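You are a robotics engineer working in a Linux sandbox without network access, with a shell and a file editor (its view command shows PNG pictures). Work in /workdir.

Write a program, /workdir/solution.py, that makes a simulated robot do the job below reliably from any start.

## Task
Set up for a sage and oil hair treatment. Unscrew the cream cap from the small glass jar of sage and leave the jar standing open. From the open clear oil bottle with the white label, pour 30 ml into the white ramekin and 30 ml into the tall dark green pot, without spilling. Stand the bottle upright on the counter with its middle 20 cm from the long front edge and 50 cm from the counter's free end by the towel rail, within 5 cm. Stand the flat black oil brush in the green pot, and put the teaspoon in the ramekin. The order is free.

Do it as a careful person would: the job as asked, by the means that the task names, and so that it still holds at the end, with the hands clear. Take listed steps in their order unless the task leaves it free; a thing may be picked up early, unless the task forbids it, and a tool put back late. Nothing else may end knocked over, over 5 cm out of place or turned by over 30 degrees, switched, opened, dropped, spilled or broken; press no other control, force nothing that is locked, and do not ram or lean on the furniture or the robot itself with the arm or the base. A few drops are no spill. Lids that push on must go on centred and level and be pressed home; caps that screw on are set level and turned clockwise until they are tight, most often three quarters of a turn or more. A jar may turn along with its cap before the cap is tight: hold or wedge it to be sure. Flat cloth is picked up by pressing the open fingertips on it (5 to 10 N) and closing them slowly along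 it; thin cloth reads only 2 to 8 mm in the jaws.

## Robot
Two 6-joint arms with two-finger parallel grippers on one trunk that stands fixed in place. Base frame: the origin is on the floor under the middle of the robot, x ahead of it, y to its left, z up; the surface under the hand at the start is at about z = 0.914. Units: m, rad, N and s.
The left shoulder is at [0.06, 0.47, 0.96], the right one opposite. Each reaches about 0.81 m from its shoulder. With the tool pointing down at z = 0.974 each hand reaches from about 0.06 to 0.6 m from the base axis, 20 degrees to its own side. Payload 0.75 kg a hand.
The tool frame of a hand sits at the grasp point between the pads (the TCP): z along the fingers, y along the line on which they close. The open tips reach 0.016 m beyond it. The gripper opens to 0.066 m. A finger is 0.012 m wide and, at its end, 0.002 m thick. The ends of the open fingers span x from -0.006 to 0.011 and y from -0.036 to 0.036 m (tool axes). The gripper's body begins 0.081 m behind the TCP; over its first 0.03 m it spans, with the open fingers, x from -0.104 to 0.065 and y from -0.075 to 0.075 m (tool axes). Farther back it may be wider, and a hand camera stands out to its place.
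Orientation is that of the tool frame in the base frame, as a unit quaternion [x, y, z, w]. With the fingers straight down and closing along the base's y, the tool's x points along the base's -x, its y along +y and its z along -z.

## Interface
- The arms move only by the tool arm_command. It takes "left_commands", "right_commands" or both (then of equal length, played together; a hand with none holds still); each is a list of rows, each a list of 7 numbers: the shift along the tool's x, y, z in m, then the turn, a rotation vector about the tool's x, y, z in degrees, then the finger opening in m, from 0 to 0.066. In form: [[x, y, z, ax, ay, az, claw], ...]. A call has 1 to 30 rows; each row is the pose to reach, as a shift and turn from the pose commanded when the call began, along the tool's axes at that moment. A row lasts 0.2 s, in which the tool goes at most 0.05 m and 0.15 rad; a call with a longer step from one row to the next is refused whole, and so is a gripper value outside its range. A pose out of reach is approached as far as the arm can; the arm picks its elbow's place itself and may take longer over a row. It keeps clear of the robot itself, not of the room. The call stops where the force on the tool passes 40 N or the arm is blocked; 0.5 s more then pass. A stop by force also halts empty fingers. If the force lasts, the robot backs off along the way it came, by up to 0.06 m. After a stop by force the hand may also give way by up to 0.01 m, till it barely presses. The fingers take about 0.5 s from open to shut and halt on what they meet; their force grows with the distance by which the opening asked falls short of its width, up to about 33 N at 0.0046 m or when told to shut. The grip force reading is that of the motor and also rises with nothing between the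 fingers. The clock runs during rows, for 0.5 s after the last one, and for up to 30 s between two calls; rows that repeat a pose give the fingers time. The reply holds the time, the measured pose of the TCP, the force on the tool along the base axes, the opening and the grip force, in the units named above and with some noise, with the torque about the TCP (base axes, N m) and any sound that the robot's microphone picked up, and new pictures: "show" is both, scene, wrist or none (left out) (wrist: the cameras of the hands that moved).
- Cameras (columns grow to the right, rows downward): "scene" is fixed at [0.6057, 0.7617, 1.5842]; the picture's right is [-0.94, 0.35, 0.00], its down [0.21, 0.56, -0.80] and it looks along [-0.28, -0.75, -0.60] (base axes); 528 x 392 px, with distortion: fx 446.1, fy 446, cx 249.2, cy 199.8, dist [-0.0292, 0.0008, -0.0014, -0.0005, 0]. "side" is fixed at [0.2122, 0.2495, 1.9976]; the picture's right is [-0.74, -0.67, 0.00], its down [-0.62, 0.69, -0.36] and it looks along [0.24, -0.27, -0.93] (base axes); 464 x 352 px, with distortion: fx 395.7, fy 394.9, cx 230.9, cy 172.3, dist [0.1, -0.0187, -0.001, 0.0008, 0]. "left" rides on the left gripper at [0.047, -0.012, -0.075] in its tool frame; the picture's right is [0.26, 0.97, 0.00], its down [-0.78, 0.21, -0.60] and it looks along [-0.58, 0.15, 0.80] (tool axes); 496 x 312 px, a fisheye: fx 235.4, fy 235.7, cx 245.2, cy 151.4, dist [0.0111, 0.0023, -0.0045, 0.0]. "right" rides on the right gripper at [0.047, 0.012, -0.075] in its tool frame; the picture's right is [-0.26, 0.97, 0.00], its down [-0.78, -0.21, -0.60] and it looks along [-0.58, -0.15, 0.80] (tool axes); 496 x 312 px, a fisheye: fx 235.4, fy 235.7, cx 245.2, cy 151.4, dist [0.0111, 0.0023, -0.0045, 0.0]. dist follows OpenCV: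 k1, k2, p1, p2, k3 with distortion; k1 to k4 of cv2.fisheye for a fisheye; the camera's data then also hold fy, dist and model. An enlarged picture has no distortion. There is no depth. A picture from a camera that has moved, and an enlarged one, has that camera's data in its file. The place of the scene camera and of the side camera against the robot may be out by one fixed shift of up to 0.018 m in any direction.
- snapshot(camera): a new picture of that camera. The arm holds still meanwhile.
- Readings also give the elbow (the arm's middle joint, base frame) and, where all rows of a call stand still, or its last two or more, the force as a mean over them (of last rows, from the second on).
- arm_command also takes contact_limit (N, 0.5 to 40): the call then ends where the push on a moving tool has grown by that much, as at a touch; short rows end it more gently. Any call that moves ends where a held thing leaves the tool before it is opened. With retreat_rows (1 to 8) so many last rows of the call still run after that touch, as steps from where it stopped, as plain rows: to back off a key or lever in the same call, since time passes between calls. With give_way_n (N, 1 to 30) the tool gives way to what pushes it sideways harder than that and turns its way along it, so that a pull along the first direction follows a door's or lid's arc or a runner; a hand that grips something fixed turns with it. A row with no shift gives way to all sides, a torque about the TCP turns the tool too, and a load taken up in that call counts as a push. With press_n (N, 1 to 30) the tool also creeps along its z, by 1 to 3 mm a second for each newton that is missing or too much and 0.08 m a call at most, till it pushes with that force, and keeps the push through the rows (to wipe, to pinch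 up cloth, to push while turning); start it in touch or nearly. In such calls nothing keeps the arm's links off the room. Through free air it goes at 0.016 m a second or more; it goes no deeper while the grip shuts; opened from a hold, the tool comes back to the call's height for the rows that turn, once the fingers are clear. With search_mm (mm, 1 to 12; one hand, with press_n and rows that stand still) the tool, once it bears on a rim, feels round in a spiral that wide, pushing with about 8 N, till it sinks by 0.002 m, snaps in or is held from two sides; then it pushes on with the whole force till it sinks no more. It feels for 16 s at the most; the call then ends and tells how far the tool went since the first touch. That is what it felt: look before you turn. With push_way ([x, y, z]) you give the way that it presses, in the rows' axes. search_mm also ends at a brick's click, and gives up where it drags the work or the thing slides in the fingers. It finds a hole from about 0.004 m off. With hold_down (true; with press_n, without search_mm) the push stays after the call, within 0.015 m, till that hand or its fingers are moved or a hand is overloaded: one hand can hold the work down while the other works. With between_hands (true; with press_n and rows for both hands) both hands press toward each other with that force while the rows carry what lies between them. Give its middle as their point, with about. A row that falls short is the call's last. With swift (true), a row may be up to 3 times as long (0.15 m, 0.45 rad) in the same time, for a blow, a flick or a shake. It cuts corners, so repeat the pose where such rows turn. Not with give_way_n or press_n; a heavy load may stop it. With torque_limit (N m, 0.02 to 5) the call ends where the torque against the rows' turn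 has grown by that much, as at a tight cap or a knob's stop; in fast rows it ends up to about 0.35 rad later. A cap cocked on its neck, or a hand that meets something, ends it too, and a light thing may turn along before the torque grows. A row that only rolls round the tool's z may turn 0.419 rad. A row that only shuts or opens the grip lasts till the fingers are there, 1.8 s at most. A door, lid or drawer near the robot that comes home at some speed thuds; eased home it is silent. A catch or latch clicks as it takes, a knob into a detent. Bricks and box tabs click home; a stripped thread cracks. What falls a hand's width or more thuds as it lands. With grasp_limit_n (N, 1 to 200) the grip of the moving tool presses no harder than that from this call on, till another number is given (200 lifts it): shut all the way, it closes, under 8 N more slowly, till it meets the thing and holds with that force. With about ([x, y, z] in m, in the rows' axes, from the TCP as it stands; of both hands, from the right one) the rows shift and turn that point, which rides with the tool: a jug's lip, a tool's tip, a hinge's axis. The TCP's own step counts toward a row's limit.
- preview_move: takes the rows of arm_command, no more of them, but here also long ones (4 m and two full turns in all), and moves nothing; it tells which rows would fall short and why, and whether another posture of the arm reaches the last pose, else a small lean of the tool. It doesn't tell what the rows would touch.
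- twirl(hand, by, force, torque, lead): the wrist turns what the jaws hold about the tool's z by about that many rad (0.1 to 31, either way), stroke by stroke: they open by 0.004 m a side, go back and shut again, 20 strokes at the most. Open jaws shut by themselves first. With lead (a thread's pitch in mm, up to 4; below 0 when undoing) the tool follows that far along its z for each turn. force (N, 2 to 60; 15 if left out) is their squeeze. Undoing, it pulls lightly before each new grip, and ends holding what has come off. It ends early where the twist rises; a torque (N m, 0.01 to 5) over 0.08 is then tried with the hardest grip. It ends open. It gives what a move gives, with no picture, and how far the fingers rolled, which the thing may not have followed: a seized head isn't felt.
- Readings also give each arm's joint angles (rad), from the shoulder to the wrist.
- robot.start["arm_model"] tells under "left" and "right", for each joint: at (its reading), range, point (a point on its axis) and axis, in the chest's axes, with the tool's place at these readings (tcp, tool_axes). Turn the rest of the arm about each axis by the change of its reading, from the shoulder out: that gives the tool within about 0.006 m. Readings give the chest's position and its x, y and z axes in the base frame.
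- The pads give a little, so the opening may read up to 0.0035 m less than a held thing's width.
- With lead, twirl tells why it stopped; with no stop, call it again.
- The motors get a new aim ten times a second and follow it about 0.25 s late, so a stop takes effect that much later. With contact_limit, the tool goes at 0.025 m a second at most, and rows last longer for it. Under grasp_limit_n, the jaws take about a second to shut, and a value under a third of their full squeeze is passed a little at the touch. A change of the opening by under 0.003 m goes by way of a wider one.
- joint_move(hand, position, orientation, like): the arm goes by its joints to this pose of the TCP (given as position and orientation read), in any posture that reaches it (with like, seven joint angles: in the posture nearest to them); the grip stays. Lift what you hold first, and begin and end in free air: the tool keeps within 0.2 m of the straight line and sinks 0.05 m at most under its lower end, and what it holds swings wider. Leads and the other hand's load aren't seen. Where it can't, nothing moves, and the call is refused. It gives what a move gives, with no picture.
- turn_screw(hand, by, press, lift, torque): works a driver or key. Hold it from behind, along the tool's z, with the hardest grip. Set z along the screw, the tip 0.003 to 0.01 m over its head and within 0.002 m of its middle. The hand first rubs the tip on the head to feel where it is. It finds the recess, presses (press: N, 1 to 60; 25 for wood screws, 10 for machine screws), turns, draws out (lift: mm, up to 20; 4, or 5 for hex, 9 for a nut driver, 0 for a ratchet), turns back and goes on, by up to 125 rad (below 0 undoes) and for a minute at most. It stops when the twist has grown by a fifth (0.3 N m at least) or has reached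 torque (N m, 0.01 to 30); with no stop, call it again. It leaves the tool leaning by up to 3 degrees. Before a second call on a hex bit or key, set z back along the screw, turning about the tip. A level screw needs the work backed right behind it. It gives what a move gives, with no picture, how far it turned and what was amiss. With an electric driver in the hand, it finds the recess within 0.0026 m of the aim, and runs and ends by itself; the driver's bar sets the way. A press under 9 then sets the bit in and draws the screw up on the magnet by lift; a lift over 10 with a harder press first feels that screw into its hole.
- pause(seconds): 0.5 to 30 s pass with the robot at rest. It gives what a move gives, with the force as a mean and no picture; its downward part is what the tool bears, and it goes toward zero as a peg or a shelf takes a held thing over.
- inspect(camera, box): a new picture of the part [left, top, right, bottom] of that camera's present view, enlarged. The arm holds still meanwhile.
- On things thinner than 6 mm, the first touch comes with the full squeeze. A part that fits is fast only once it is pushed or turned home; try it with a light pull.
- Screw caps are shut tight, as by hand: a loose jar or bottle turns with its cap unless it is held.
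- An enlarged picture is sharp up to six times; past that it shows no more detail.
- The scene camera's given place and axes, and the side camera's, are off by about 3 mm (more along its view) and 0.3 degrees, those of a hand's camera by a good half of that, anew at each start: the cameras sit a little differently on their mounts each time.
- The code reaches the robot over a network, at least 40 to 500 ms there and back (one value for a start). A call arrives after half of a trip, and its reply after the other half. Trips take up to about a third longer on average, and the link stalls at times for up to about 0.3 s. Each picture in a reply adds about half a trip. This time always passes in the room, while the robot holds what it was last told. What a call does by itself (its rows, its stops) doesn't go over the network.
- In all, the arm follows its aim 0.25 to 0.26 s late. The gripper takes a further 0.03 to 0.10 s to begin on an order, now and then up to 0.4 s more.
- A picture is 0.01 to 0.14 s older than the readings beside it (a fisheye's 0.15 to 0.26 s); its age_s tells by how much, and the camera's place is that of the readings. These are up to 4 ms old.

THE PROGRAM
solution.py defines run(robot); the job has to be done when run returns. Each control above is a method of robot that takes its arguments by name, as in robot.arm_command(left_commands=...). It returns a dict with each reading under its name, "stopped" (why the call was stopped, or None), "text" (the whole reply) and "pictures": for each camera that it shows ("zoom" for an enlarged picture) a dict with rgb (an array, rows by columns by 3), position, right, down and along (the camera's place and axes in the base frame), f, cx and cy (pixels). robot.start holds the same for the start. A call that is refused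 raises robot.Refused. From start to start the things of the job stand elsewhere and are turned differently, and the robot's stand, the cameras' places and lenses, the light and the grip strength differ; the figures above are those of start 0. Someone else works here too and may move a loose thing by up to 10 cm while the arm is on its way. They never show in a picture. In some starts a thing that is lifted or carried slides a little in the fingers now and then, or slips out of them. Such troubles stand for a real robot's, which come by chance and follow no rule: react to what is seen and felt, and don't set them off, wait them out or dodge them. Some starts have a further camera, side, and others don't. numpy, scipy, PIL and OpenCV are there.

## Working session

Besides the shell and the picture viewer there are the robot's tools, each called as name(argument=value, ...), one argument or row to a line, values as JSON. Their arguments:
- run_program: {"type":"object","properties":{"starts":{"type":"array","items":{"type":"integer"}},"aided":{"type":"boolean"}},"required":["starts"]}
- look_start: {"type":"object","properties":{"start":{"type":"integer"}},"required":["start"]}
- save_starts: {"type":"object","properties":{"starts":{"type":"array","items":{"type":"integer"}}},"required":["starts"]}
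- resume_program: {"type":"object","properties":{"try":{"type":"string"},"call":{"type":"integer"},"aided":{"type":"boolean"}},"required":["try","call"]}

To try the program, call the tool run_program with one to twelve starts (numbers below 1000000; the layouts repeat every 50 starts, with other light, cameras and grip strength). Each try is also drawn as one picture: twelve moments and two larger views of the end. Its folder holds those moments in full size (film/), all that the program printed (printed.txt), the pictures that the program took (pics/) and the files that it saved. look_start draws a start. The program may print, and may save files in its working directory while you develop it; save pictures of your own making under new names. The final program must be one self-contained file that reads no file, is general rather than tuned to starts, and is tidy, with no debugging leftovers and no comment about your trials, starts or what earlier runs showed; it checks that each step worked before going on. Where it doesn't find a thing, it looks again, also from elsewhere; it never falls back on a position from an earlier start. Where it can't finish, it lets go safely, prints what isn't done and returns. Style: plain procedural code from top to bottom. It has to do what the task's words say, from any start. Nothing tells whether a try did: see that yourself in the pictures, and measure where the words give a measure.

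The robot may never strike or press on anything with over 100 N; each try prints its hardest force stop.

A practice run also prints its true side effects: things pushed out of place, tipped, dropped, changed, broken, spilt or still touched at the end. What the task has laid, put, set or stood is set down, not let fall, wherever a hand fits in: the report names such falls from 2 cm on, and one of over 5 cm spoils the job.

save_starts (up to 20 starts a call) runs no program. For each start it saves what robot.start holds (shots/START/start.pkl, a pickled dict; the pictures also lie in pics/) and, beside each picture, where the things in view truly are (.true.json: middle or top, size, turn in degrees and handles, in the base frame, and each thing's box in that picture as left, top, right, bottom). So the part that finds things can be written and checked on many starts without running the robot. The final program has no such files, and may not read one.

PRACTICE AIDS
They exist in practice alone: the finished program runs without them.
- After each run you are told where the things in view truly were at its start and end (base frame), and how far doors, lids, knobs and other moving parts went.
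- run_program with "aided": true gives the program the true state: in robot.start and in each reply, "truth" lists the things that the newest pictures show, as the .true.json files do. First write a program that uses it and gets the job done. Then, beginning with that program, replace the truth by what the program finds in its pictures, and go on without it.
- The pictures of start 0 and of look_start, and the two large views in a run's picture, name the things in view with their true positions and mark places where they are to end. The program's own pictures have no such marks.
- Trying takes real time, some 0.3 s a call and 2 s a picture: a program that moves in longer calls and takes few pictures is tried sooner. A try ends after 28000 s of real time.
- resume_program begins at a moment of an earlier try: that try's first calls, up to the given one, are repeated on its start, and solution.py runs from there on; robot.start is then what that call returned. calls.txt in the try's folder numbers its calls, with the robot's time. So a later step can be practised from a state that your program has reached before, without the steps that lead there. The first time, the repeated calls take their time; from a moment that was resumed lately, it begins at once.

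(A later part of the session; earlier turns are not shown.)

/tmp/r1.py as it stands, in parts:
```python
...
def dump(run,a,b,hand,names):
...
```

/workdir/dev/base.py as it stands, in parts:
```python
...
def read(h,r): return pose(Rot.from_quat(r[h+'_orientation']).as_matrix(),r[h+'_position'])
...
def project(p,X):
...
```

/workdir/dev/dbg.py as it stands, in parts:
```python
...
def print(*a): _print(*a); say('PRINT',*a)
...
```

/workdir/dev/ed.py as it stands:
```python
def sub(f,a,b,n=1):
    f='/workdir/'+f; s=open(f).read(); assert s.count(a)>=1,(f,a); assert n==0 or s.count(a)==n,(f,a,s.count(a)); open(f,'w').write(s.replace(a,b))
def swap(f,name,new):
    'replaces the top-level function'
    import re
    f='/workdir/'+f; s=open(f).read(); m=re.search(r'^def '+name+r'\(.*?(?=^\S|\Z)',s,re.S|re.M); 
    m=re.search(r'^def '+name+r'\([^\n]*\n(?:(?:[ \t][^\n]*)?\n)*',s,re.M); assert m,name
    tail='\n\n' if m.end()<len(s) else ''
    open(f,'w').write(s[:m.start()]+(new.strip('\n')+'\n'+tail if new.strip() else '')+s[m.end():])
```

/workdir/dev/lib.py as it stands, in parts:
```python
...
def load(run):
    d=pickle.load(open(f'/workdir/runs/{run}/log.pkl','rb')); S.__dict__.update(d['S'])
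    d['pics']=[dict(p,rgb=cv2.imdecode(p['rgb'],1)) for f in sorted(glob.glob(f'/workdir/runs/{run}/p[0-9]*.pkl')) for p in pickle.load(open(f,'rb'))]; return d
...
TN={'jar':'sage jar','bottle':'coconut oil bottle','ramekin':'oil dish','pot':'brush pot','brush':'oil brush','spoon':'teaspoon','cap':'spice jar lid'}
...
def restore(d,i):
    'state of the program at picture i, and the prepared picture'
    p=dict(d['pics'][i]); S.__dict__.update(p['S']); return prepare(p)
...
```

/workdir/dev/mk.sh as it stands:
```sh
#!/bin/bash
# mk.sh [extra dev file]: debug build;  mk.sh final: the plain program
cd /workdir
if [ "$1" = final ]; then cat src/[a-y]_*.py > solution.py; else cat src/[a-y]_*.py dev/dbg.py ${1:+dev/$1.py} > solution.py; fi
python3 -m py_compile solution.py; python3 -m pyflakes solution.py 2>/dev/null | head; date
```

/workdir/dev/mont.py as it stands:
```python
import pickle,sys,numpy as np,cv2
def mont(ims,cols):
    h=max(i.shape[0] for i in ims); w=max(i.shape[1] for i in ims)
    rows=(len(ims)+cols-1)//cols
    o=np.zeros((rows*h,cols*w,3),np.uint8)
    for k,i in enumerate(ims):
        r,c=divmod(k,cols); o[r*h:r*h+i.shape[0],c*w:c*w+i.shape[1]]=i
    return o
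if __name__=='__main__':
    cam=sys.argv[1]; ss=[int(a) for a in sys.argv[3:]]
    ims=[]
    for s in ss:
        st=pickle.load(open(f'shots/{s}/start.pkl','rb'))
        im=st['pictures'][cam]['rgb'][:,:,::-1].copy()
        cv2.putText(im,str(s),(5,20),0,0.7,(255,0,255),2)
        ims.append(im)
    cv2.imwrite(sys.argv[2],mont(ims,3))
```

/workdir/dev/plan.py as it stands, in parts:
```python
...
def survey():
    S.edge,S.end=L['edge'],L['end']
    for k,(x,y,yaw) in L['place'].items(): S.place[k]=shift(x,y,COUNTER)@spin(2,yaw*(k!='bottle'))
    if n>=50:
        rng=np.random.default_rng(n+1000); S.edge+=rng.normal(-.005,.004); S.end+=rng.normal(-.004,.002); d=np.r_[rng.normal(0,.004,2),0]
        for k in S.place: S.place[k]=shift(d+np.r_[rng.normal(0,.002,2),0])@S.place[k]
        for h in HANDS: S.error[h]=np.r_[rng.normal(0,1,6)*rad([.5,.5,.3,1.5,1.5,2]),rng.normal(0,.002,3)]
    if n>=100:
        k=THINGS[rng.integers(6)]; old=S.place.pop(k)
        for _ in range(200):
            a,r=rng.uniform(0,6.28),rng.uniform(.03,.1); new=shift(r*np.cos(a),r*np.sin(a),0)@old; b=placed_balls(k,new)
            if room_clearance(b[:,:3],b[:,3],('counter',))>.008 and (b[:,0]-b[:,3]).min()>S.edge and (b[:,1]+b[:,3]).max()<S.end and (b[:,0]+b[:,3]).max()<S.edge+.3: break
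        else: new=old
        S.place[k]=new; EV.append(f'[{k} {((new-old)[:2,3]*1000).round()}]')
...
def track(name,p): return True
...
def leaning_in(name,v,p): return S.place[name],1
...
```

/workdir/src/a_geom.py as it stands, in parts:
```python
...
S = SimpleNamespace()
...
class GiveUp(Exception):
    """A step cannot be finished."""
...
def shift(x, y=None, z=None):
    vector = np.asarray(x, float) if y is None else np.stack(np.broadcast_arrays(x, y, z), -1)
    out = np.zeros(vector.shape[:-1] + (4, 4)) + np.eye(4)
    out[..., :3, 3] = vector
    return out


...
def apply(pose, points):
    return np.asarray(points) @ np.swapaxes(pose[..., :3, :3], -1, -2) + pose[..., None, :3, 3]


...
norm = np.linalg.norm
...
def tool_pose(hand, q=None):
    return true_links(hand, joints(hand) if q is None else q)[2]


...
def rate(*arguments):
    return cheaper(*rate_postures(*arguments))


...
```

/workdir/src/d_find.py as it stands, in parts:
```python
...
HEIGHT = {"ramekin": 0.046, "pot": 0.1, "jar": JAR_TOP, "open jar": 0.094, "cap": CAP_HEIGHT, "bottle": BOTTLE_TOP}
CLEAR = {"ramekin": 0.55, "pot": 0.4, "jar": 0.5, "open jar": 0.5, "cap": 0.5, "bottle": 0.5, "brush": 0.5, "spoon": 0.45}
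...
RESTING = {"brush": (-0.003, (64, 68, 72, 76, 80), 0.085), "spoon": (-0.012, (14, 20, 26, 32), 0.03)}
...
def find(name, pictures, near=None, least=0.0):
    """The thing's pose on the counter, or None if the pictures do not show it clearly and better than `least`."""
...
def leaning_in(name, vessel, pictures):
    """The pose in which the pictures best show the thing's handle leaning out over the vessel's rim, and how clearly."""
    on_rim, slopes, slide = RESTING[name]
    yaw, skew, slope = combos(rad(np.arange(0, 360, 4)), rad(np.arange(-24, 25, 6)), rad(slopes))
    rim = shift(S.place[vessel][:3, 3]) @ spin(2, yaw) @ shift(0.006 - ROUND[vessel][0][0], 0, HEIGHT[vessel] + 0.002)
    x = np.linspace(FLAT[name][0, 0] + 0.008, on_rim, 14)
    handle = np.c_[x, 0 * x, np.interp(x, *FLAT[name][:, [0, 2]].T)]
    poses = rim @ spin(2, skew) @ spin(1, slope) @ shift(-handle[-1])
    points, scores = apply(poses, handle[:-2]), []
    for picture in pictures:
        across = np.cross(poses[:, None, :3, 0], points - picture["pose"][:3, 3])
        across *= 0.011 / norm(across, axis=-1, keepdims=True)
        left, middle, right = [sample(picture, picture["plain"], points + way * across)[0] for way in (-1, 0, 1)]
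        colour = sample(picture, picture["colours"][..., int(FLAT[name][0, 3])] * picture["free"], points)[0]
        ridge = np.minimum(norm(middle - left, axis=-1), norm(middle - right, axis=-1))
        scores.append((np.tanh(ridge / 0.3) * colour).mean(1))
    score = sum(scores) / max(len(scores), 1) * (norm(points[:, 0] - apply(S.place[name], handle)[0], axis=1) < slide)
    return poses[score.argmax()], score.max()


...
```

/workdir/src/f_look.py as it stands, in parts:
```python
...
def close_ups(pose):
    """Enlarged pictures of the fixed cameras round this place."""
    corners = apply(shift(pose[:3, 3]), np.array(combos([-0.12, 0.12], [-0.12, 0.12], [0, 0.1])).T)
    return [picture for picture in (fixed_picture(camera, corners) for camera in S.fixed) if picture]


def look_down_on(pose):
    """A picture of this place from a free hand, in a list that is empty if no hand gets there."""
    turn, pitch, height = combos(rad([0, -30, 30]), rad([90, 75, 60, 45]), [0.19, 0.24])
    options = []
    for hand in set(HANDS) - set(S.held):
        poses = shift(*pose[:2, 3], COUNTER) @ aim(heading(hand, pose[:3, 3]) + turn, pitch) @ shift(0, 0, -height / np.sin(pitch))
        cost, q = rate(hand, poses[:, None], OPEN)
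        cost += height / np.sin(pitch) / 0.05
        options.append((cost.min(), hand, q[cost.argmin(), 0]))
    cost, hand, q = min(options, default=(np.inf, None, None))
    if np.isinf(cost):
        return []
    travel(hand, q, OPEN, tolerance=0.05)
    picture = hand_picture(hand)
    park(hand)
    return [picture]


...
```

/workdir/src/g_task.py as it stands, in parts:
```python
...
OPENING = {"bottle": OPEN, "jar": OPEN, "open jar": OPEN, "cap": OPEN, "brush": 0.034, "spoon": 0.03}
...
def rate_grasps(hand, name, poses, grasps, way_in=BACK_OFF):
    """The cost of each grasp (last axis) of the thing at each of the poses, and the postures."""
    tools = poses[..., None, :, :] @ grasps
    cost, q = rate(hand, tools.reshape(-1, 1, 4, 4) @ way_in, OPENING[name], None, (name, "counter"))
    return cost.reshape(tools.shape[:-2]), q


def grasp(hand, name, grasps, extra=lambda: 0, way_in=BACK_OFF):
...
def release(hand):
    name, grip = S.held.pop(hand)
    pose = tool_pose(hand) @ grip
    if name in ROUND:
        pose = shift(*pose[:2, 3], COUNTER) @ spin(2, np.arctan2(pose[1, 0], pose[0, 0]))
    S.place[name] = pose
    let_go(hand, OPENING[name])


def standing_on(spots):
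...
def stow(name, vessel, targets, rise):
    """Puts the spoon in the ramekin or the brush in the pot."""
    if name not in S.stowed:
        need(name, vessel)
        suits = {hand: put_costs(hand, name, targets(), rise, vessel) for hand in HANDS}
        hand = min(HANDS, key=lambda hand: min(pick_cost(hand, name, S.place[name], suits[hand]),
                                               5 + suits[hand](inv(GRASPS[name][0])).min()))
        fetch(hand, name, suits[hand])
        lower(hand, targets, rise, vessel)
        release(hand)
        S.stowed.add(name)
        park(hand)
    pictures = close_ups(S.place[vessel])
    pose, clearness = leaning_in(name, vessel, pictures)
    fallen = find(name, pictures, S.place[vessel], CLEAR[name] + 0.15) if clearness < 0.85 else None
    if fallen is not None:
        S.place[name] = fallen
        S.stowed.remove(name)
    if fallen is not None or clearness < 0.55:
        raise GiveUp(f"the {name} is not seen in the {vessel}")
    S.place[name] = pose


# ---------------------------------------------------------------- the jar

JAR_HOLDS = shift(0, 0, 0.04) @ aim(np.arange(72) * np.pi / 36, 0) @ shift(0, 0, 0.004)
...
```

```bash
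cd /workdir && sed -i "s/b\[:,3\],('counter',))/b[:,3],{'counter':1})/" dev/plan.py && (python3 dev/plan.py 33 33; python3 dev/plan.py 83 83) & 
cd /workdir; cat > dev/st2.py <<'E'
exec(open('/workdir/dev/lib.py').read())
for run in ('012_start5','012_start16','012_start48','012_start7','014_start26','014_start33','014_start39','014_start43','014_start48','014_start7'):
    d=load(run); P=d['pics']; done=set()
    for p in P:
        if p['camera']!='scene' or 'close_ups' not in p['why']: continue
        for n,v in(('spoon','ramekin'),('brush','pot')):
            S.__dict__.update(p['S']); S.place=dict(S.place)
            u=project(p,S.place[v][:3,3])/p['rgb'].shape[1::-1]
            key=(n,n in S.stowed)
            if np.abs(u-.5).max()>.2 or key in done or S.held: continue
            done.add(key); pics=[restore(d,p['i'])]
            if p['i']+1<len(P) and P[p['i']+1]['camera']=='side': pics.append(restore(d,p['i']+1))
            S.place=dict(S.place)
            if not key[1]: S.place[n]=(spoon_targets if n=='spoon' else brush_targets)()[0][np.random.default_rng(p['i']).integers(18)*(7 if n=='spoon' else 2)]
            o=[]
            for k in range(1,len(pics)+1):
                a=leaning_in(n,v,pics[:k])[1]; old=S.place[v]; keep=S.place.pop(n); ok=track(v,pics[:k]); S.place[n]=keep; mv=norm(S.place[v]-old)
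                b=leaning_in(n,v,pics[:k])[1]; R=RESTING[n]; RESTING[n]=R[:2]+(9,); r=leaning_in(n,v,pics[:k]); RESTING[n]=R
                c=apply(r[0],[[0,0,.005]])[0]-S.place[v][:3,3]-(np.array(p['truth'][TN[n]]['centre'])-p['truth'][TN[v]]['centre']+[0,0,HEIGHT[v]/2])
                o.append(f'| {a:.2f} {b:.2f} all {r[1]:.2f} {ok} mv{mv*1e3:.0f}'+(f' err{norm(c)*1e3:.0f}' if key[1] else '')); S.place[v]=old
            print(run[2:],p['i'],key,*o)
E
python3 dev/st2.py; wait
```

```text
2_start5 85 ('spoon', True) | 0.93 0.93 all 0.93 True mv1 err6 | 0.88 0.88 all 0.88 True mv0 err7
2_start5 135 ('brush', True) | 0.98 0.98 all 0.98 True mv0 err5 | 0.94 0.94 all 0.94 True mv0 err6
2_start16 89 ('spoon', True) | 0.93 0.94 all 0.94 True mv1 err8 | 0.92 0.91 all 0.91 True mv0 err8
2_start16 140 ('brush', True) | 0.99 0.99 all 0.99 True mv0 err3 | 0.95 0.95 all 0.95 True mv0 err3
2_start48 79 ('spoon', True) | 0.98 0.98 all 0.98 True mv1 err5 | 0.98 0.97 all 0.97 True mv1 err5
2_start48 127 ('brush', True) | 0.98 0.98 all 0.98 True mv4 err5 | 0.70 0.70 all 0.70 True mv0 err4
2_start7 112 ('spoon', False) | 0.03 0.03 all 0.96 True mv0
2_start7 112 ('brush', True) | 0.98 0.97 all 0.97 True mv4 err3
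4_start26 63 ('spoon', True) | 0.95 0.95 all 0.95 True mv1 err3
4_start26 99 ('brush', True) | 0.75 0.75 all 0.75 True mv1 err8
4_start33 35 ('spoon', True) | 0.90 0.91 all 0.91 True mv1 err11
4_start33 71 ('brush', True) | 0.98 0.98 all 0.98 True mv0 err3
4_start39 85 ('spoon', True) | 0.51 0.59 all 0.84 True mv21 err32
4_start39 88 ('spoon', False) | 0.64 0.23 all 0.85 True mv21
4_start39 139 ('brush', True) | 0.89 0.89 all 0.89 True mv6 err4
4_start43 86 ('spoon', True) | 0.95 0.95 all 0.95 True mv1 err4 | 0.92 0.94 all 0.94 True mv1 err4
4_start43 143 ('brush', True) | 0.99 0.99 all 0.99 True mv3 err2 | 0.92 0.92 all 0.92 True mv0 err8
4_start48 101 ('spoon', True) | 0.97 0.97 all 0.97 True mv2 err5 | 0.96 0.96 all 0.96 True mv1 err5
4_start48 156 ('brush', True) | 0.98 0.98 all 0.98 True mv4 err5 | 0.72 0.73 all 0.73 True mv0 err3
4_start7 81 ('spoon', True) | 0.94 0.94 all 0.94 True mv1 err2
4_start7 122 ('brush', True) | 0.93 0.95 all 0.95 True mv8 err3
33 300s 21c Rg_bottle:15.9 Rset_aside:1.8 Rg_bottle:0.8 Rpour:1.6 Rpour:1.2 Rstand_bot:4.3 Rg_spoon:2.5 Rstow:1.2 Rg_jar:0.0 Rtake_cap_:1.4 Lg_jar:1.4 Rg_jar:0.1 Rset_aside:0.2 Rg_open ja:0.0 Rreturn_ja:0.0 Lg_brush:0.6 Lstow:0.2 All done. 
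83 299s 22c Rg_bottle:6.7 Rset_aside:1.1 Rg_bottle:0.8 Rpour:1.6 Rpour:1.2 Rstand_bot:6.0 Rg_spoon:3.0 Rstow:2.4 Rg_jar:0.0 Rtake_cap_:1.4 Lg_jar:1.4 Rg_jar:0.1 Rset_aside:0.2 Rg_open ja:0.0 Rreturn_ja:0.0 Lg_brush:1.0 Lstow:0.2 All done. 
```

```bash
cd /workdir && cat > /tmp/e3.py <<'E'
exec(open('/workdir/dev/ed.py').read())
s=open('/workdir/src/g_task.py').read()
a=s.index('    pictures = close_ups(S.place[vessel])\n'); b=s.index('    S.place[name] = pose\n\n\n# ---------------------------------------------------------------- the jar')
s=s[:a]+'''    pictures = close_ups(S.place[vessel])
    track(vessel, pictures)
    pose, clearness = leaning_in(name, vessel, pictures)
    if clearness < 0.65:
        pictures += look_down_on(S.place[vessel])
        pose, clearness = leaning_in(name, vessel, pictures)
        fallen = find(name, pictures, S.place[vessel], CLEAR[name] + 0.15)
        if fallen is not None:
            S.place[name] = fallen
            S.stowed.remove(name)
        if fallen is not None or clearness < 0.45:
            raise GiveUp(f"the {name} is not seen in the {vessel}")
'''+s[b:]
open('/workdir/src/g_task.py','w').write(s)
sub('src/d_find.py','''    score = sum(scores) / max(len(scores), 1) * (norm(points[:, 0] - apply(S.place[name], handle)[0], axis=1) < slide)
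''','''    as_put = norm(points[:, 0] - apply(S.place[name], handle)[0], axis=1) < slide
    score = sum(scores) / max(len(scores), 1) * np.where(as_put, 1, 0.85)
''')
sub('src/f_look.py','[0.19, 0.24]','[0.25, 0.29]')
E
python3 /tmp/e3.py; grep -vE '  reg |   fit ' runs/014_start48/trace.txt | cut -c1-260 | awk '/=====/{c++} c>=2 && c<=3' | grep -v check_place | head -70
```

```text
[36 p19 t80] ===== pour 30 ml into the ramekin
[41 p22 t93] look_at bottle left d[0.0, -0.7, 0.0] r[0.0, 0.0, -62.3] true[1, 1, 0] yaw-1 tilt0/0
[41 p22 t93] reach left [[-63, 49, 51, 66, 60, -91], [-57, 63, 29, 61, 58, -80]]
[44 p23 t97] look_at bottle left d[0.9, -0.1, 0.0] r[0.0, 0.0, 1.1] true[2, 0, 0] yaw-0 tilt0/0
[49 p23 t105]  glide left True [1.4 0.2 0.2]
[50 p23 t106] fingers left 0 0.0436 z 0.0479 F [-10.   15.5   1.1]
[50 p23 t106] PRINT While trying to pour 30 ml into the ramekin: a straight move is out of reach.
[55 p26 t111] in_hand left bottle d[2.3, -2.6, 7.3] r[-0.1, 0.2, 0.9] gap 0.0436 true[0, 2, 5] yaw1 tilt0/0
[57 p28 t111] reach left [[-62, 42, 66, 72, 44, -94], [-62, 44, 67, 76, 43, -100]]
[75 p28 t131] fingers left 0.066 0.0653 z 0.0434 F [-3.   3.5  3.1]
[84 p31 t149] look_at bottle right d[-2.5, -0.5, 0.0] r[0.0, 0.0, -2.3] true[0, 4, 0] yaw-2 tilt0/0
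[84 p31 t149] reach right [[55, 10, 118, 55, -25, -42], [51, 22, 105, 51, -22, -39]]
[88 p32 t154] look_at bottle right d[0.4, 0.5, 0.0] r[0.0, 0.0, 1.9] true[0, 4, 0] yaw0 tilt0/0
[90 p32 t158]  glide right True [1.7 0.7 1.7]
[91 p32 t160] fingers right 0 0.0433 z 0.0488 F [-7.8 -7.7  1.6]
[94 p33 t163] in_hand right bottle d[-3.1, -1.5, 3.3] r[-0.1, -0.3, 0.1] gap 0.0433 true[0, 3, 2] yaw-0 tilt0/1
[99 p36 t170] in_hand right bottle d[0.0, -0.0, -0.0] r[-0.0, 0.0, 0.0] gap 0.0433 true[3, 3, 4] yaw0 tilt0/1
[101 p38 t170] reach right [[64, 41, 66, 107, -71, -76], [64, 43, 68, 106, -69, -72]]
[112 p38 t183] fingers right 0.066 0.0658 z 0.0454 F [-1.9 -4.4  3.9]
[119 p41 t196] look_at bottle right d[2.1, -7.2, 0.0] r[0.0, 0.0, 6.2] true[-4, 5, 0] yaw6 tilt0/0
[119 p41 t196] reach right [[31, 19, 105, 93, 42, -113], [37, 29, 93, 96, 37, -112]]
[126 p42 t204] look_at bottle right d[-0.2, 0.3, 0.0] r[0.0, 0.0, 0.4] true[-4, 5, 0] yaw6 tilt0/0
[130 p42 t210]  glide right True [-0.  -0.5  0.9]
[131 p42 t212] fingers right 0 0.0434 z 0.0481 F [-9.2 -8.5  1.6]
[134 p43 t215] in_hand right bottle d[2.1, -2.7, 4.4] r[0.2, 0.5, -3.0] gap 0.0434 true[-3, 4, 3] yaw4 tilt1/1
[139 p46 t220] in_hand right bottle d[0.1, -0.1, -0.9] r[0.1, -0.2, 0.4] gap 0.0434 true[-4, 3, 3] yaw4 tilt1/0
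[141 p48 t220] reach right [[40, 39, 64, 70, 45, -82], [44, 50, 47, 64, 44, 25]]
[143 p49 t224] in_hand right bottle d[-0.0, 0.0, 0.0] r[-0.0, 0.0, -0.0] gap 0.0434 true[-3, 3, 3] yaw4 tilt0/0
[143 p49 t224] LEVEL 0.0784 0.0632 0.0938 window 77.7
[149 p51 t236] TIP right 18.6 84.66 85.05 1.1
[150 p52 t236] in_hand right bottle d[-0.4, -0.1, 0.4] r[0.1, 0.1, 0.3] gap 0.0434 true[-3, 4, 4] yaw5 tilt0/0
[150 p52 t236] LEVEL 0.067 0.0584 0.0748 window 78
[150 p52 t236] POURED ramekin want 18.6 got 18.5 sum 18.5 left 101.3 e 0.00 miss 2.0
[156 p54 t250] TIP right 7.1 85.24 85.26 1.9
[157 p55 t250] in_hand right bottle d[0.6, 0.6, -0.3] r[0.1, -0.0, -0.1] gap 0.0434 true[-3, 3, 3] yaw4 tilt1/1
[157 p55 t250] LEVEL 0.0626 0.0546 0.0682 window 77.8
[157 p55 t250] POURED ramekin want 7.1 got 7.3 sum 25.8 left 94.0 e 0.02 miss 0.8
[163 p57 t264] TIP right 4.2 85.63 85.47 3.1
[164 p58 t264] in_hand right bottle d[0.0, -0.0, 0.0] r[-0.0, -0.0, 0.0] gap 0.0437 true[-3, 3, 4] yaw4 tilt1/0
[164 p58 t264] LEVEL 0.0597 0.0519 0.0638 window 77.8
[164 p58 t264] POURED ramekin want 4.2 got 4.7 sum 30.5 left 89.3 e 0.08 miss 1.2
[164 p58 t264] ===== pour 30 ml into the pot
[170 p61 t280] in_hand right bottle d[1.1, -0.6, 0.3] r[-0.1, -0.6, -0.6] gap 0.0434 true[4, 2, 3] yaw3 tilt0/1
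[172 p63 t280] reach right [[66, 32, 82, -67, 89, 119], [66, 35, 83, -67, 87, 123]]
[183 p63 t293] fingers right 0.066 0.066 z 0.042 F [1.4 3.7 5.2]
[189 p66 t308] look_at bottle left d[1.8, 1.0, 0.0] r[0.0, 0.0, 1.4] true[3, 2, 0] yaw4 tilt0/0
[189 p66 t308] reach left [[-75, 36, 74, 74, 49, -100], [-69, 47, 59, 71, 45, -93]]
[193 p67 t312] look_at bottle left d[0.5, 0.4, 0.0] r[0.0, 0.0, -0.6] true[2, 2, 0] yaw4 tilt0/0
[195 p67 t317]  glide left True [ 0.1 -0.7 -0.3]
[196 p67 t318] fingers left 0 0.0436 z 0.0478 F [-3.6  9.7  4. ]
[199 p68 t322] in_hand left bottle d[1.4, 3.1, 4.8] r[-0.1, -0.6, -1.3] gap 0.0436 true[1, 3, 4] yaw4 tilt0/1
[204 p71 t329] in_hand left bottle d[-0.1, 1.0, -1.2] r[-0.1, -0.2, -0.4] gap 0.0436 true[2, 2, 3] yaw4 tilt0/0
[206 p73 t329] reach left [[-50, 19, 87, 66, 84, -107], [-43, 21, 88, 68, 77, -5]]
[209 p74 t334] in_hand left bottle d[-0.0, 0.0, 0.0] r[-0.0, -0.0, 0.0] gap 0.0436 true[2, 2, 2] yaw3 tilt1/1
[209 p74 t334] LEVEL 0.059 0.056 0.0634 window 68
[215 p76 t348] TIP left 18.6 89.07 88.94 2.4
[216 p77 t348] in_hand left bottle d[-0.6, -0.1, 0.8] r[-0.1, 0.2, -0.2] gap 0.0436 true[2, 1, 4] yaw3 tilt1/1
[216 p77 t348] LEVEL 0.0486 0.039 0.0558 window 67.8
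[216 p77 t348] POURED pot want 18.6 got 17.0 sum 17.0 left 71.2 e -0.02 miss 1.3
[222 p79 t361] TIP left 8.04 89.75 89.74 2
[223 p80 t361] in_hand left bottle d[0.0, 0.0, 0.0] r[-0.0, -0.0, 0.0] gap 0.0436 true[2, 1, 4] yaw3 tilt1/1
[223 p80 t361] LEVEL 0.0438 0.036 0.0496 window 67.8
[223 p80 t361] POURED pot want 8.0 got 7.8 sum 24.9 left 63.4 e -0.04 miss 1.0
[229 p82 t376] TIP left 5.14 90.32 90.10 3.3
[230 p83 t376] in_hand left bottle d[0.0, 0.0, 0.0] r[-0.0, -0.0, 0.0] gap 0.0436 true[2, 3, 3] yaw3 tilt1/1
[230 p83 t376] LEVEL 0.041 0.033 0.045 window 67.8
[230 p83 t376] POURED pot want 5.1 got 4.6 sum 29.5 left 58.7 e -0.10 miss 0.9
```

```bash
cd /workdir && cat > /tmp/e4.py <<'E'
exec(open('/workdir/dev/ed.py').read())
sub('src/g_task.py','''    tools = poses[..., None, :, :] @ grasps
    cost, q = rate(hand, tools.reshape(-1, 1, 4, 4) @ way_in, OPENING[name], None, (name, "counter"))
    return cost.reshape(tools.shape[:-2]), q
''','''    tools = poses[..., None, :, :] @ grasps
    runs = np.concatenate([tools.reshape(-1, 1, 4, 4) @ way_in, shift(0, 0, 0.03) @ tools.reshape(-1, 1, 4, 4)], 1)
    cost, q = rate(hand, runs, OPENING[name], None, (name, "counter"))
    return cost.reshape(tools.shape[:-2]), q
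''')
E
python3 /tmp/e4.py; bash dev/mk.sh; nohup python3 dev/plan.py 100 149 > v/o1.txt 2>&1 &
sleep 1
```

```text
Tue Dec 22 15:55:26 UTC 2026
```

run_program(
  starts=[33,39,24,25,27,28],
  aided=true,
)

```text
start 33: the program ran to its end; ended at 745 s after 434 calls; force stops 0; side effects: none; picture: runs/015_start33/film.png
truly, at the start (base frame, m): sage jar middle [0.517, -0.291, 0.961], turned -112.0 degrees; coconut oil bottle middle [0.555, -0.208, 0.984], turned -81.0 degrees; oil dish middle [0.594, -0.053, 0.937], turned 135.0 degrees; brush pot middle [0.462, 0.065, 0.964], turned 19.0 degrees; counter front top [0.485, -0.5, 0.914], turned -180.0 degrees; oil brush middle [0.517, 0.17, 0.918], turned -165.0 degrees; teaspoon middle [0.475, -0.115, 0.921], turned -105.0 degrees; spice jar lid middle [0.517, -0.291, 1.005], turned -112.0 degrees
truly, at the end (base frame, m): sage jar middle [0.518, -0.292, 0.961], turned -114.0 degrees; coconut oil bottle middle [0.56, -0.22, 0.984], turned -135.0 degrees; oil dish middle [0.594, -0.053, 0.937], turned 135.0 degrees; brush pot middle [0.462, 0.065, 0.964], turned 19.0 degrees; counter front top [0.485, -0.5, 0.914], turned -180.0 degrees; oil brush middle [0.498, 0.068, 1.013], turned 5.0 degrees; teaspoon middle [0.59, -0.019, 0.957], turned -78.0 degrees; spice jar lid middle [0.469, -0.161, 0.922], turned -144.0 degrees
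truly, parts that move: black clip lever turns from 0 (shut) to 34 (open) degrees: -0 at the start, -0 to -0 on the way, -0 at the end; pink clip lever turns from 0 (shut) to 34 (open) degrees: -0 at the start, -0 to -0 on the way, -0 at the end; teal clip lever turns from 0 (shut) to 34 (open) degrees: -0 at the start, -0 to -0 on the way, -0 at the end; top end chest drawer slides from 0 (shut) to 455 (open) mm: 0 at the start, 0 to 0 on the way, 0 at the end; curling iron clamp turns from 0 (shut) to 24 (open) degrees: -0 at the start, -0 to -0 on the way, -0 at the end; second end chest drawer slides from 0 (shut) to 455 (open) mm: 0 at the start, 0 to 0 on the way, 0 at the end; curling iron dial turns from 0 (shut) to 240 (open) degrees: 0 at the start, 0 to 0 on the way, 0 at the end; brown claw clip wing turns from 0 (shut) to 58 (open) degrees: -0 at the start, -0 to -0 on the way, -0 at the end
While trying to stand the brush in the pot: the brush has been moved.
All done.

start 39: the program ran to its end; ended at 759 s after 499 calls; force stops 0; side effects: none; picture: runs/015_start39/film.png
truly, at the start (base frame, m): sage jar middle [0.595, -0.327, 0.961], turned 129.0 degrees; coconut oil bottle middle [0.531, -0.172, 0.984], turned 61.0 degrees; oil dish middle [0.616, 0.003, 0.937], turned -170.0 degrees; brush pot middle [0.536, 0.127, 0.964], turned -130.0 degrees; counter front top [0.485, -0.45, 0.914], turned -180.0 degrees; oil brush middle [0.445, 0.226, 0.918], turned 6.0 degrees; teaspoon middle [0.437, -0.03, 0.921], turned 162.0 degrees; spice jar lid middle [0.595, -0.327, 1.005], turned 129.0 degrees
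truly, at the end (base frame, m): sage jar middle [0.601, -0.328, 0.961], turned 127.0 degrees; coconut oil bottle middle [0.549, -0.17, 0.984], turned -11.0 degrees; oil dish middle [0.616, 0.003, 0.937], turned -170.0 degrees; brush pot middle [0.536, 0.127, 0.964], turned -130.0 degrees; counter front top [0.485, -0.45, 0.914], turned -180.0 degrees; oil brush middle [0.542, 0.105, 1.013], turned 107.0 degrees; teaspoon middle [0.603, 0.033, 0.956], turned -66.0 degrees; spice jar lid middle [0.442, -0.201, 0.922], turned 85.0 degrees
truly, parts that move: black clip lever turns from 0 (shut) to 34 (open) degrees: -0 at the start, -0 to -0 on the way, -0 at the end; pink clip lever turns from 0 (shut) to 34 (open) degrees: -0 at the start, -0 to -0 on the way, -0 at the end; teal clip lever turns from 0 (shut) to 34 (open) degrees: -0 at the start, -0 to -0 on the way, -0 at the end; top end chest drawer slides from 0 (shut) to 455 (open) mm: 0 at the start, 0 to 0 on the way, 0 at the end; curling iron clamp turns from 0 (shut) to 24 (open) degrees: -0 at the start, -0 to -0 on the way, -0 at the end; brown claw clip wing turns from 0 (shut) to 58 (open) degrees: -0 at the start, -0 to -0 on the way, -0 at the end; curling iron dial turns from 0 (shut) to 240 (open) degrees: 0 at the start, 0 to 0 on the way, 0 at the end; second end chest drawer slides from 0 (shut) to 455 (open) mm: 0 at the start, 0 to 0 on the way, 0 at the end
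While trying to put the teaspoon in the ramekin: the spoon slipped out of the fingers.
All done.

start 24: the program ran to its end; ended at 682 s after 467 calls; force stops 0; side effects: none; picture: runs/015_start24/film.png
truly, at the start (base frame, m): sage jar middle [0.43, -0.199, 0.961], turned 141.0 degrees; coconut oil bottle middle [0.518, -0.202, 0.984], turned 83.0 degrees; oil dish middle [0.507, -0.081, 0.937], turned -26.0 degrees; brush pot middle [0.504, 0.025, 0.964], turned 4.0 degrees; counter front top [0.435, -0.5, 0.914], turned -180.0 degrees; oil brush middle [0.479, 0.162, 0.918], turned -2.0 degrees; teaspoon middle [0.342, 0.029, 0.921], turned 127.0 degrees; spice jar lid middle [0.43, -0.199, 1.005], turned 141.0 degrees
truly, at the end (base frame, m): sage jar middle [0.43, -0.2, 0.961], turned 132.0 degrees; coconut oil bottle middle [0.497, -0.224, 0.984], turned 138.0 degrees; oil dish middle [0.507, -0.081, 0.937], turned -26.0 degrees; brush pot middle [0.504, 0.025, 0.964], turned 4.0 degrees; counter front top [0.435, -0.5, 0.914], turned -180.0 degrees; oil brush middle [0.511, 0.003, 1.013], turned 107.0 degrees; teaspoon middle [0.523, -0.109, 0.956], turned 120.0 degrees
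truly, parts that move: black clip lever turns from 0 (shut) to 34 (open) degrees: -0 at the start, -0 to -0 on the way, -0 at the end; pink clip lever turns from 0 (shut) to 34 (open) degrees: -0 at the start, -0 to -0 on the way, -0 at the end; teal clip lever turns from 0 (shut) to 34 (open) degrees: -0 at the start, -0 to -0 on the way, -0 at the end; brown claw clip wing turns from 0 (shut) to 58 (open) degrees: -0 at the start, -0 to -0 on the way, -0 at the end; curling iron clamp turns from 0 (shut) to 24 (open) degrees: -0 at the start, -0 to -0 on the way, -0 at the end; top end chest drawer slides from 0 (shut) to 455 (open) mm: 0 at the start, 0 to 0 on the way, 0 at the end; second end chest drawer slides from 0 (shut) to 455 (open) mm: 0 at the start, 0 to 0 on the way, 0 at the end; curling iron dial turns from 0 (shut) to 240 (open) degrees: 0 at the start, 0 to 0 on the way, 0 at the end
While trying to pour 30 ml into the ramekin: the oil's level does not show.
All done.

start 25: the program ran to its end; ended at 591 s after 368 calls; force stops 0; side effects: none; picture: runs/015_start25/film.png
truly, at the start (base frame, m): sage jar middle [0.5, -0.288, 0.961], turned -132.0 degrees; coconut oil bottle middle [0.52, -0.196, 0.984], turned -36.0 degrees; oil dish middle [0.561, 0.012, 0.937], turned 62.0 degrees; brush pot middle [0.498, 0.129, 0.964], turned 84.0 degrees; counter front top [0.435, -0.45, 0.914], turned -180.0 degrees; oil brush middle [0.391, 0.23, 0.918], turned 5.0 degrees; teaspoon middle [0.347, 0.068, 0.921], turned -35.0 degrees; spice jar lid middle [0.5, -0.288, 1.005], turned -132.0 degrees
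truly, at the end (base frame, m): sage jar middle [0.498, -0.288, 0.961], turned -131.0 degrees; coconut oil bottle middle [0.5, -0.173, 0.984], turned -26.0 degrees; oil dish middle [0.561, 0.012, 0.937], turned 62.0 degrees; brush pot middle [0.498, 0.129, 0.964], turned 84.0 degrees; counter front top [0.435, -0.45, 0.914], turned -180.0 degrees; oil brush middle [0.496, 0.106, 1.013], turned 89.0 degrees; teaspoon middle [0.529, 0.001, 0.957], turned 17.0 degrees; spice jar lid middle [0.361, -0.202, 0.922], turned -168.0 degrees
truly, parts that move: black clip lever turns from 0 (shut) to 34 (open) degrees: -0 at the start, -0 to -0 on the way, -0 at the end; pink clip lever turns from 0 (shut) to 34 (open) degrees: -0 at the start, -0 to -0 on the way, -0 at the end; teal clip lever turns from 0 (shut) to 34 (open) degrees: -0 at the start, -0 to -0 on the way, -0 at the end; brown claw clip wing turns from 0 (shut) to 58 (open) degrees: -0 at the start, -0 to -0 on the way, -0 at the end; curling iron clamp turns from 0 (shut) to 24 (open) degrees: -0 at the start, -0 to -0 on the way, -0 at the end; curling iron dial turns from 0 (shut) to 240 (open) degrees: 0 at the start, 0 to 0 on the way, 0 at the end; second end chest drawer slides from 0 (shut) to 455 (open) mm: 0 at the start, 0 to 0 on the way, 0 at the end; top end chest drawer slides from 0 (shut) to 455 (open) mm: 0 at the start, 0 to 0 on the way, 0 at the end
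All done.

start 27: the program ran to its end; ended at 773 s after 435 calls; force stops 0; side effects: none; picture: runs/015_start27/film.png
truly, at the start (base frame, m): sage jar middle [0.523, -0.313, 0.961], turned -170.0 degrees; coconut oil bottle middle [0.495, -0.185, 0.984], turned -23.0 degrees; oil dish middle [0.534, -0.042, 0.937], turned -80.0 degrees; brush pot middle [0.537, 0.11, 0.964], turned -177.0 degrees; counter front top [0.435, -0.45, 0.914], turned -180.0 degrees; oil brush middle [0.449, 0.257, 0.918], turned -39.0 degrees; teaspoon middle [0.393, 0.059, 0.921], turned -36.0 degrees; spice jar lid middle [0.523, -0.313, 1.005], turned -170.0 degrees
truly, at the end (base frame, m): sage jar middle [0.523, -0.313, 0.961], turned 180.0 degrees; coconut oil bottle middle [0.497, -0.169, 0.984], turned -104.0 degrees; oil dish middle [0.536, -0.058, 0.937], turned -73.0 degrees; brush pot middle [0.537, 0.11, 0.964], turned -177.0 degrees; counter front top [0.435, -0.45, 0.914], turned -180.0 degrees; oil brush middle [0.583, 0.024, 0.974], turned -53.0 degrees; teaspoon middle [0.533, -0.029, 0.955], turned -70.0 degrees; spice jar lid middle [0.361, -0.174, 0.922], turned 121.0 degrees
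truly, parts that move: black clip lever turns from 0 (shut) to 34 (open) degrees: -0 at the start, -0 to -0 on the way, -0 at the end; pink clip lever turns from 0 (shut) to 34 (open) degrees: -0 at the start, -0 to -0 on the way, -0 at the end; teal clip lever turns from 0 (shut) to 34 (open) degrees: -0 at the start, -0 to -0 on the way, -0 at the end; brown claw clip wing turns from 0 (shut) to 58 (open) degrees: -0 at the start, -0 to -0 on the way, -0 at the end; top end chest drawer slides from 0 (shut) to 455 (open) mm: 0 at the start, 0 to 0 on the way, 0 at the end; curling iron clamp turns from 0 (shut) to 24 (open) degrees: -0 at the start, -0 to -0 on the way, -0 at the end; second end chest drawer slides from 0 (shut) to 455 (open) mm: 0 at the start, 0 to 0 on the way, 0 at the end; curling iron dial turns from 0 (shut) to 240 (open) degrees: 0 at the start, 0 to 0 on the way, 0 at the end
While trying to stand the bottle at its place: the bottle is no longer where it was.
All done.

start 28: the program ran to its end; ended at 717 s after 523 calls; force stops 0; side effects: none; picture: runs/015_start28/film.png
truly, at the start (base frame, m): sage jar middle [0.429, -0.392, 0.961], turned 177.0 degrees; coconut oil bottle middle [0.464, -0.16, 0.984], turned -128.0 degrees; oil dish middle [0.514, -0.05, 0.937], turned -9.0 degrees; brush pot middle [0.494, 0.141, 0.964], turned -1.0 degrees; counter front top [0.385, -0.5, 0.914], turned -180.0 degrees; oil brush middle [0.321, 0.16, 0.918], turned -168.0 degrees; teaspoon middle [0.306, 0.01, 0.921], turned -68.0 degrees; spice jar lid middle [0.429, -0.392, 1.005], turned 177.0 degrees; pink clip lever middle [0.62, -0.35, 0.929], turned to -0.0 degrees (shut 0.0, open 34.0); elastic hair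 tie middle [0.634, -0.441, 0.916]; hair lock middle [0.71, -0.517, 1.217]; hair lock middle [0.71, -0.507, 1.224]; hair lock middle [0.71, -0.528, 1.212]; hair lock middle [0.71, -0.539, 1.208]; sectioning clip middle [0.62, -0.35, 0.922], turned -172.0 degrees; hair lock middle [0.71, -0.55, 1.213]
truly, at the end (base frame, m): sage jar middle [0.425, -0.392, 0.961], turned 176.0 degrees; coconut oil bottle middle [0.445, -0.224, 0.984], turned -90.0 degrees; oil dish middle [0.506, 0.031, 0.937], turned -13.0 degrees; brush pot middle [0.494, 0.141, 0.964], turned -1.0 degrees; counter front top [0.385, -0.5, 0.914], turned -180.0 degrees; oil brush middle [0.515, 0.149, 1.013], turned -160.0 degrees; teaspoon middle [0.502, -0.004, 0.957], turned 76.0 degrees
truly, parts that move: pink clip lever turns from 0 (shut) to 34 (open) degrees: -0 at the start, -0 to -0 on the way, -0 at the end; black clip lever turns from 0 (shut) to 34 (open) degrees: -0 at the start, -0 to -0 on the way, -0 at the end; teal clip lever turns from 0 (shut) to 34 (open) degrees: -0 at the start, -0 to -0 on the way, -0 at the end; brown claw clip wing turns from 0 (shut) to 58 (open) degrees: -0 at the start, -0 to -0 on the way, -0 at the end; top end chest drawer slides from 0 (shut) to 455 (open) mm: 0 at the start, 0 to 0 on the way, 0 at the end; curling iron clamp turns from 0 (shut) to 24 (open) degrees: -0 at the start, -0 to -0 on the way, -0 at the end; curling iron dial turns from 0 (shut) to 240 (open) degrees: 0 at the start, 0 to 0 on the way, 0 at the end; second end chest drawer slides from 0 (shut) to 455 (open) mm: 0 at the start, 0 to 0 on the way, 0 at the end
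While trying to pour 30 ml into the ramekin: the oil's level does not show.
All done.
```

```bash
cd /workdir; grep -vE '  reg |   fit ' runs/015_start27/trace.txt | sed -n '/stand the brush/,$p' | cut -c1-220 | head -32; cat > dev/dump.py <<'E'
# dump.py run first last hand name...
exec(open('/workdir/dev/lib.py').read())
run,a,b,hand,*names=sys.argv[1:]; d=load(run)
for n in range(int(a),min(int(b),len(d['log']))):
    l=d['log'][n]; r=l['r']
    if hand+'_position' not in r: continue
    S.reply=r; T=tool_pose(hand); tr={t['name']:t for t in r.get('truth') or []}
    print(n+1,l['control'][:5],len(l['args'].get(hand+'_commands',[])),(T[:3,3]*1e3).round().astype(int).tolist(),'z',T[:3,2].round(2).tolist(),'y',T[:3,1].round(2).tolist(),'gap',r[hand+'_finger_gap'],'F',r[hand+'_contact_force'],*[((np.array(tr[TN[k]]['centre'])*1e3).round().astype(int).tolist(),tr[TN[k]]['yaw'],tr[TN[k]].get('tilt')) for k in names if TN[k] in tr])
E
cat v/o1.txt | grep -E 'While|Not done|rror' | cut -c1-400; wc -l v/o1.txt
```

```text
[390 p106 t692] ===== stand the brush in the pot
[395 p109 t703] look_at brush left d[1.8, 0.6, 0.0] r[0.0, 0.0, -0.4] true[4, 0, 0] yaw-1 tilt0/0
[395 p109 t703] reach left [[-28, 10, 89, 1, 81, 13], [-28, 12, 95, 1, 73, 13]]
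[399 p110 t709] look_at brush left d[0.8, -0.8, 0.0] r[0.0, 0.0, 0.1] true[4, -1, 0] yaw-1 tilt0/0
[405 p110 t717] fingers left 0 0.0109 z 0.0175 F [ 0.6 -1.6 16.5]
[408 p111 t720] in_hand left brush d[-0.0, 0.0, 0.0] r[-0.0, 0.0, 0.0] gap 0.0109 true[4, 0, 0] yaw0 tilt1/1
[414 p114 t733] in_hand left brush d[4.1, 1.4, 6.3] r[0.0, -7.2, 0.5] gap 0.0108 true[-4, 12, -3] yaw14 tilt72/87
[415 p115 t733] check_place pot d[4.1, -2.9, 0.0] r[0.0, 0.0, 0.0] true[6, 1, 0] yaw177 tilt0/0
[415 p115 t733] reach left [[-23, 22, 73, -88, 53, -84], [-23, 28, 86, -101, 54, -63]]
[420 p115 t743]  glide left True [-1.5 -0.7 -3.1]
[421 p115 t744] fingers left 0.034 0.0339 z 0.151 F [ 1.7 -0.7  1. ]
[427 p117 t762] ===== pour 30 ml into the ramekin
[427 p117 t762] ===== pour 30 ml into the pot
[427 p117 t762] ===== stand the bottle at its place
[428 p118 t762] check_place bottle d[-0.4, -0.8, 0.0] r[0.0, 0.0, 0.0] true[1, 3, 0] yaw-1 tilt0/0
[428 p118 t762] ===== put the teaspoon in the ramekin
[429 p119 t762] ===== unscrew the jar's cap
[430 p120 t762] check_place cap d[0.0, 0.1, 0.0] r[0.0, 0.0, 0.0] true[2, 2, 0] yaw29 tilt0/0
[430 p120 t762] ===== put the jar back
[431 p121 t762] check_place open jar d[0.2, -0.3, 0.0] r[0.0, 0.0, -0.0] true[6, -3, 0] yaw170 tilt0/0
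[431 p121 t762] ===== stand the brush in the pot
[435 p123 t772] PRINT All done.
real 1715 cpu 62 poured {'ramekin': np.float64(30.10304414666774), 'pot': np.float64(33.23046732230335)}
132 414s 36c [bottle [41. 81.]] Rg_bottle:4.2* Rpour:1.6 Rset_aside:2.9 Lg_bottle:0.8 Lpour:1.2 Lset_aside:0.9 Lg_bottle:0.8 Lset_aside:5.3 Lg_bottle:0.8 Lset_aside:0.9 Rg_bottle:1.1 Rstand_bot:1.9 Rg_spoon:0.7 Rstow:0.6 Rg_jar:0.0 Rtake_cap_:3.9 Lg_jar:1.4 Rg_jar:0.2 Rset_aside:0.2 Rg_open ja:0.0 Rreturn_ja:0.0 Lg_brush:1.9 Lset_aside:0.5 Lg_brush:0.3 Lstow:0.1 While trying to stand the bottle at
139 418s 35c [spoon [59. 10.]] Rg_bottle:1.5 Rpour:1.7 Rset_aside:2.0 Lg_bottle:0.8 Lpour:1.2 Lset_aside:2.1 Rg_bottle:0.8 Rstand_bot:0.8 Lg_spoon:2.3 Lset_aside:0.2 Lg_spoon:1.1 Lset_aside:5.0 Rg_spoon:3.6 Rstow:3.4 Rg_jar:0.0 Rtake_cap_:2.3 Lg_jar:1.2 Rg_jar:0.0 Rset_aside:0.2 Rg_open ja:0.1 Rreturn_ja:0.0 Lg_brush:0.2 Lstow:0.0 While trying to put the teaspoon in the ramekin: there is no room t
50 v/o1.txt
```

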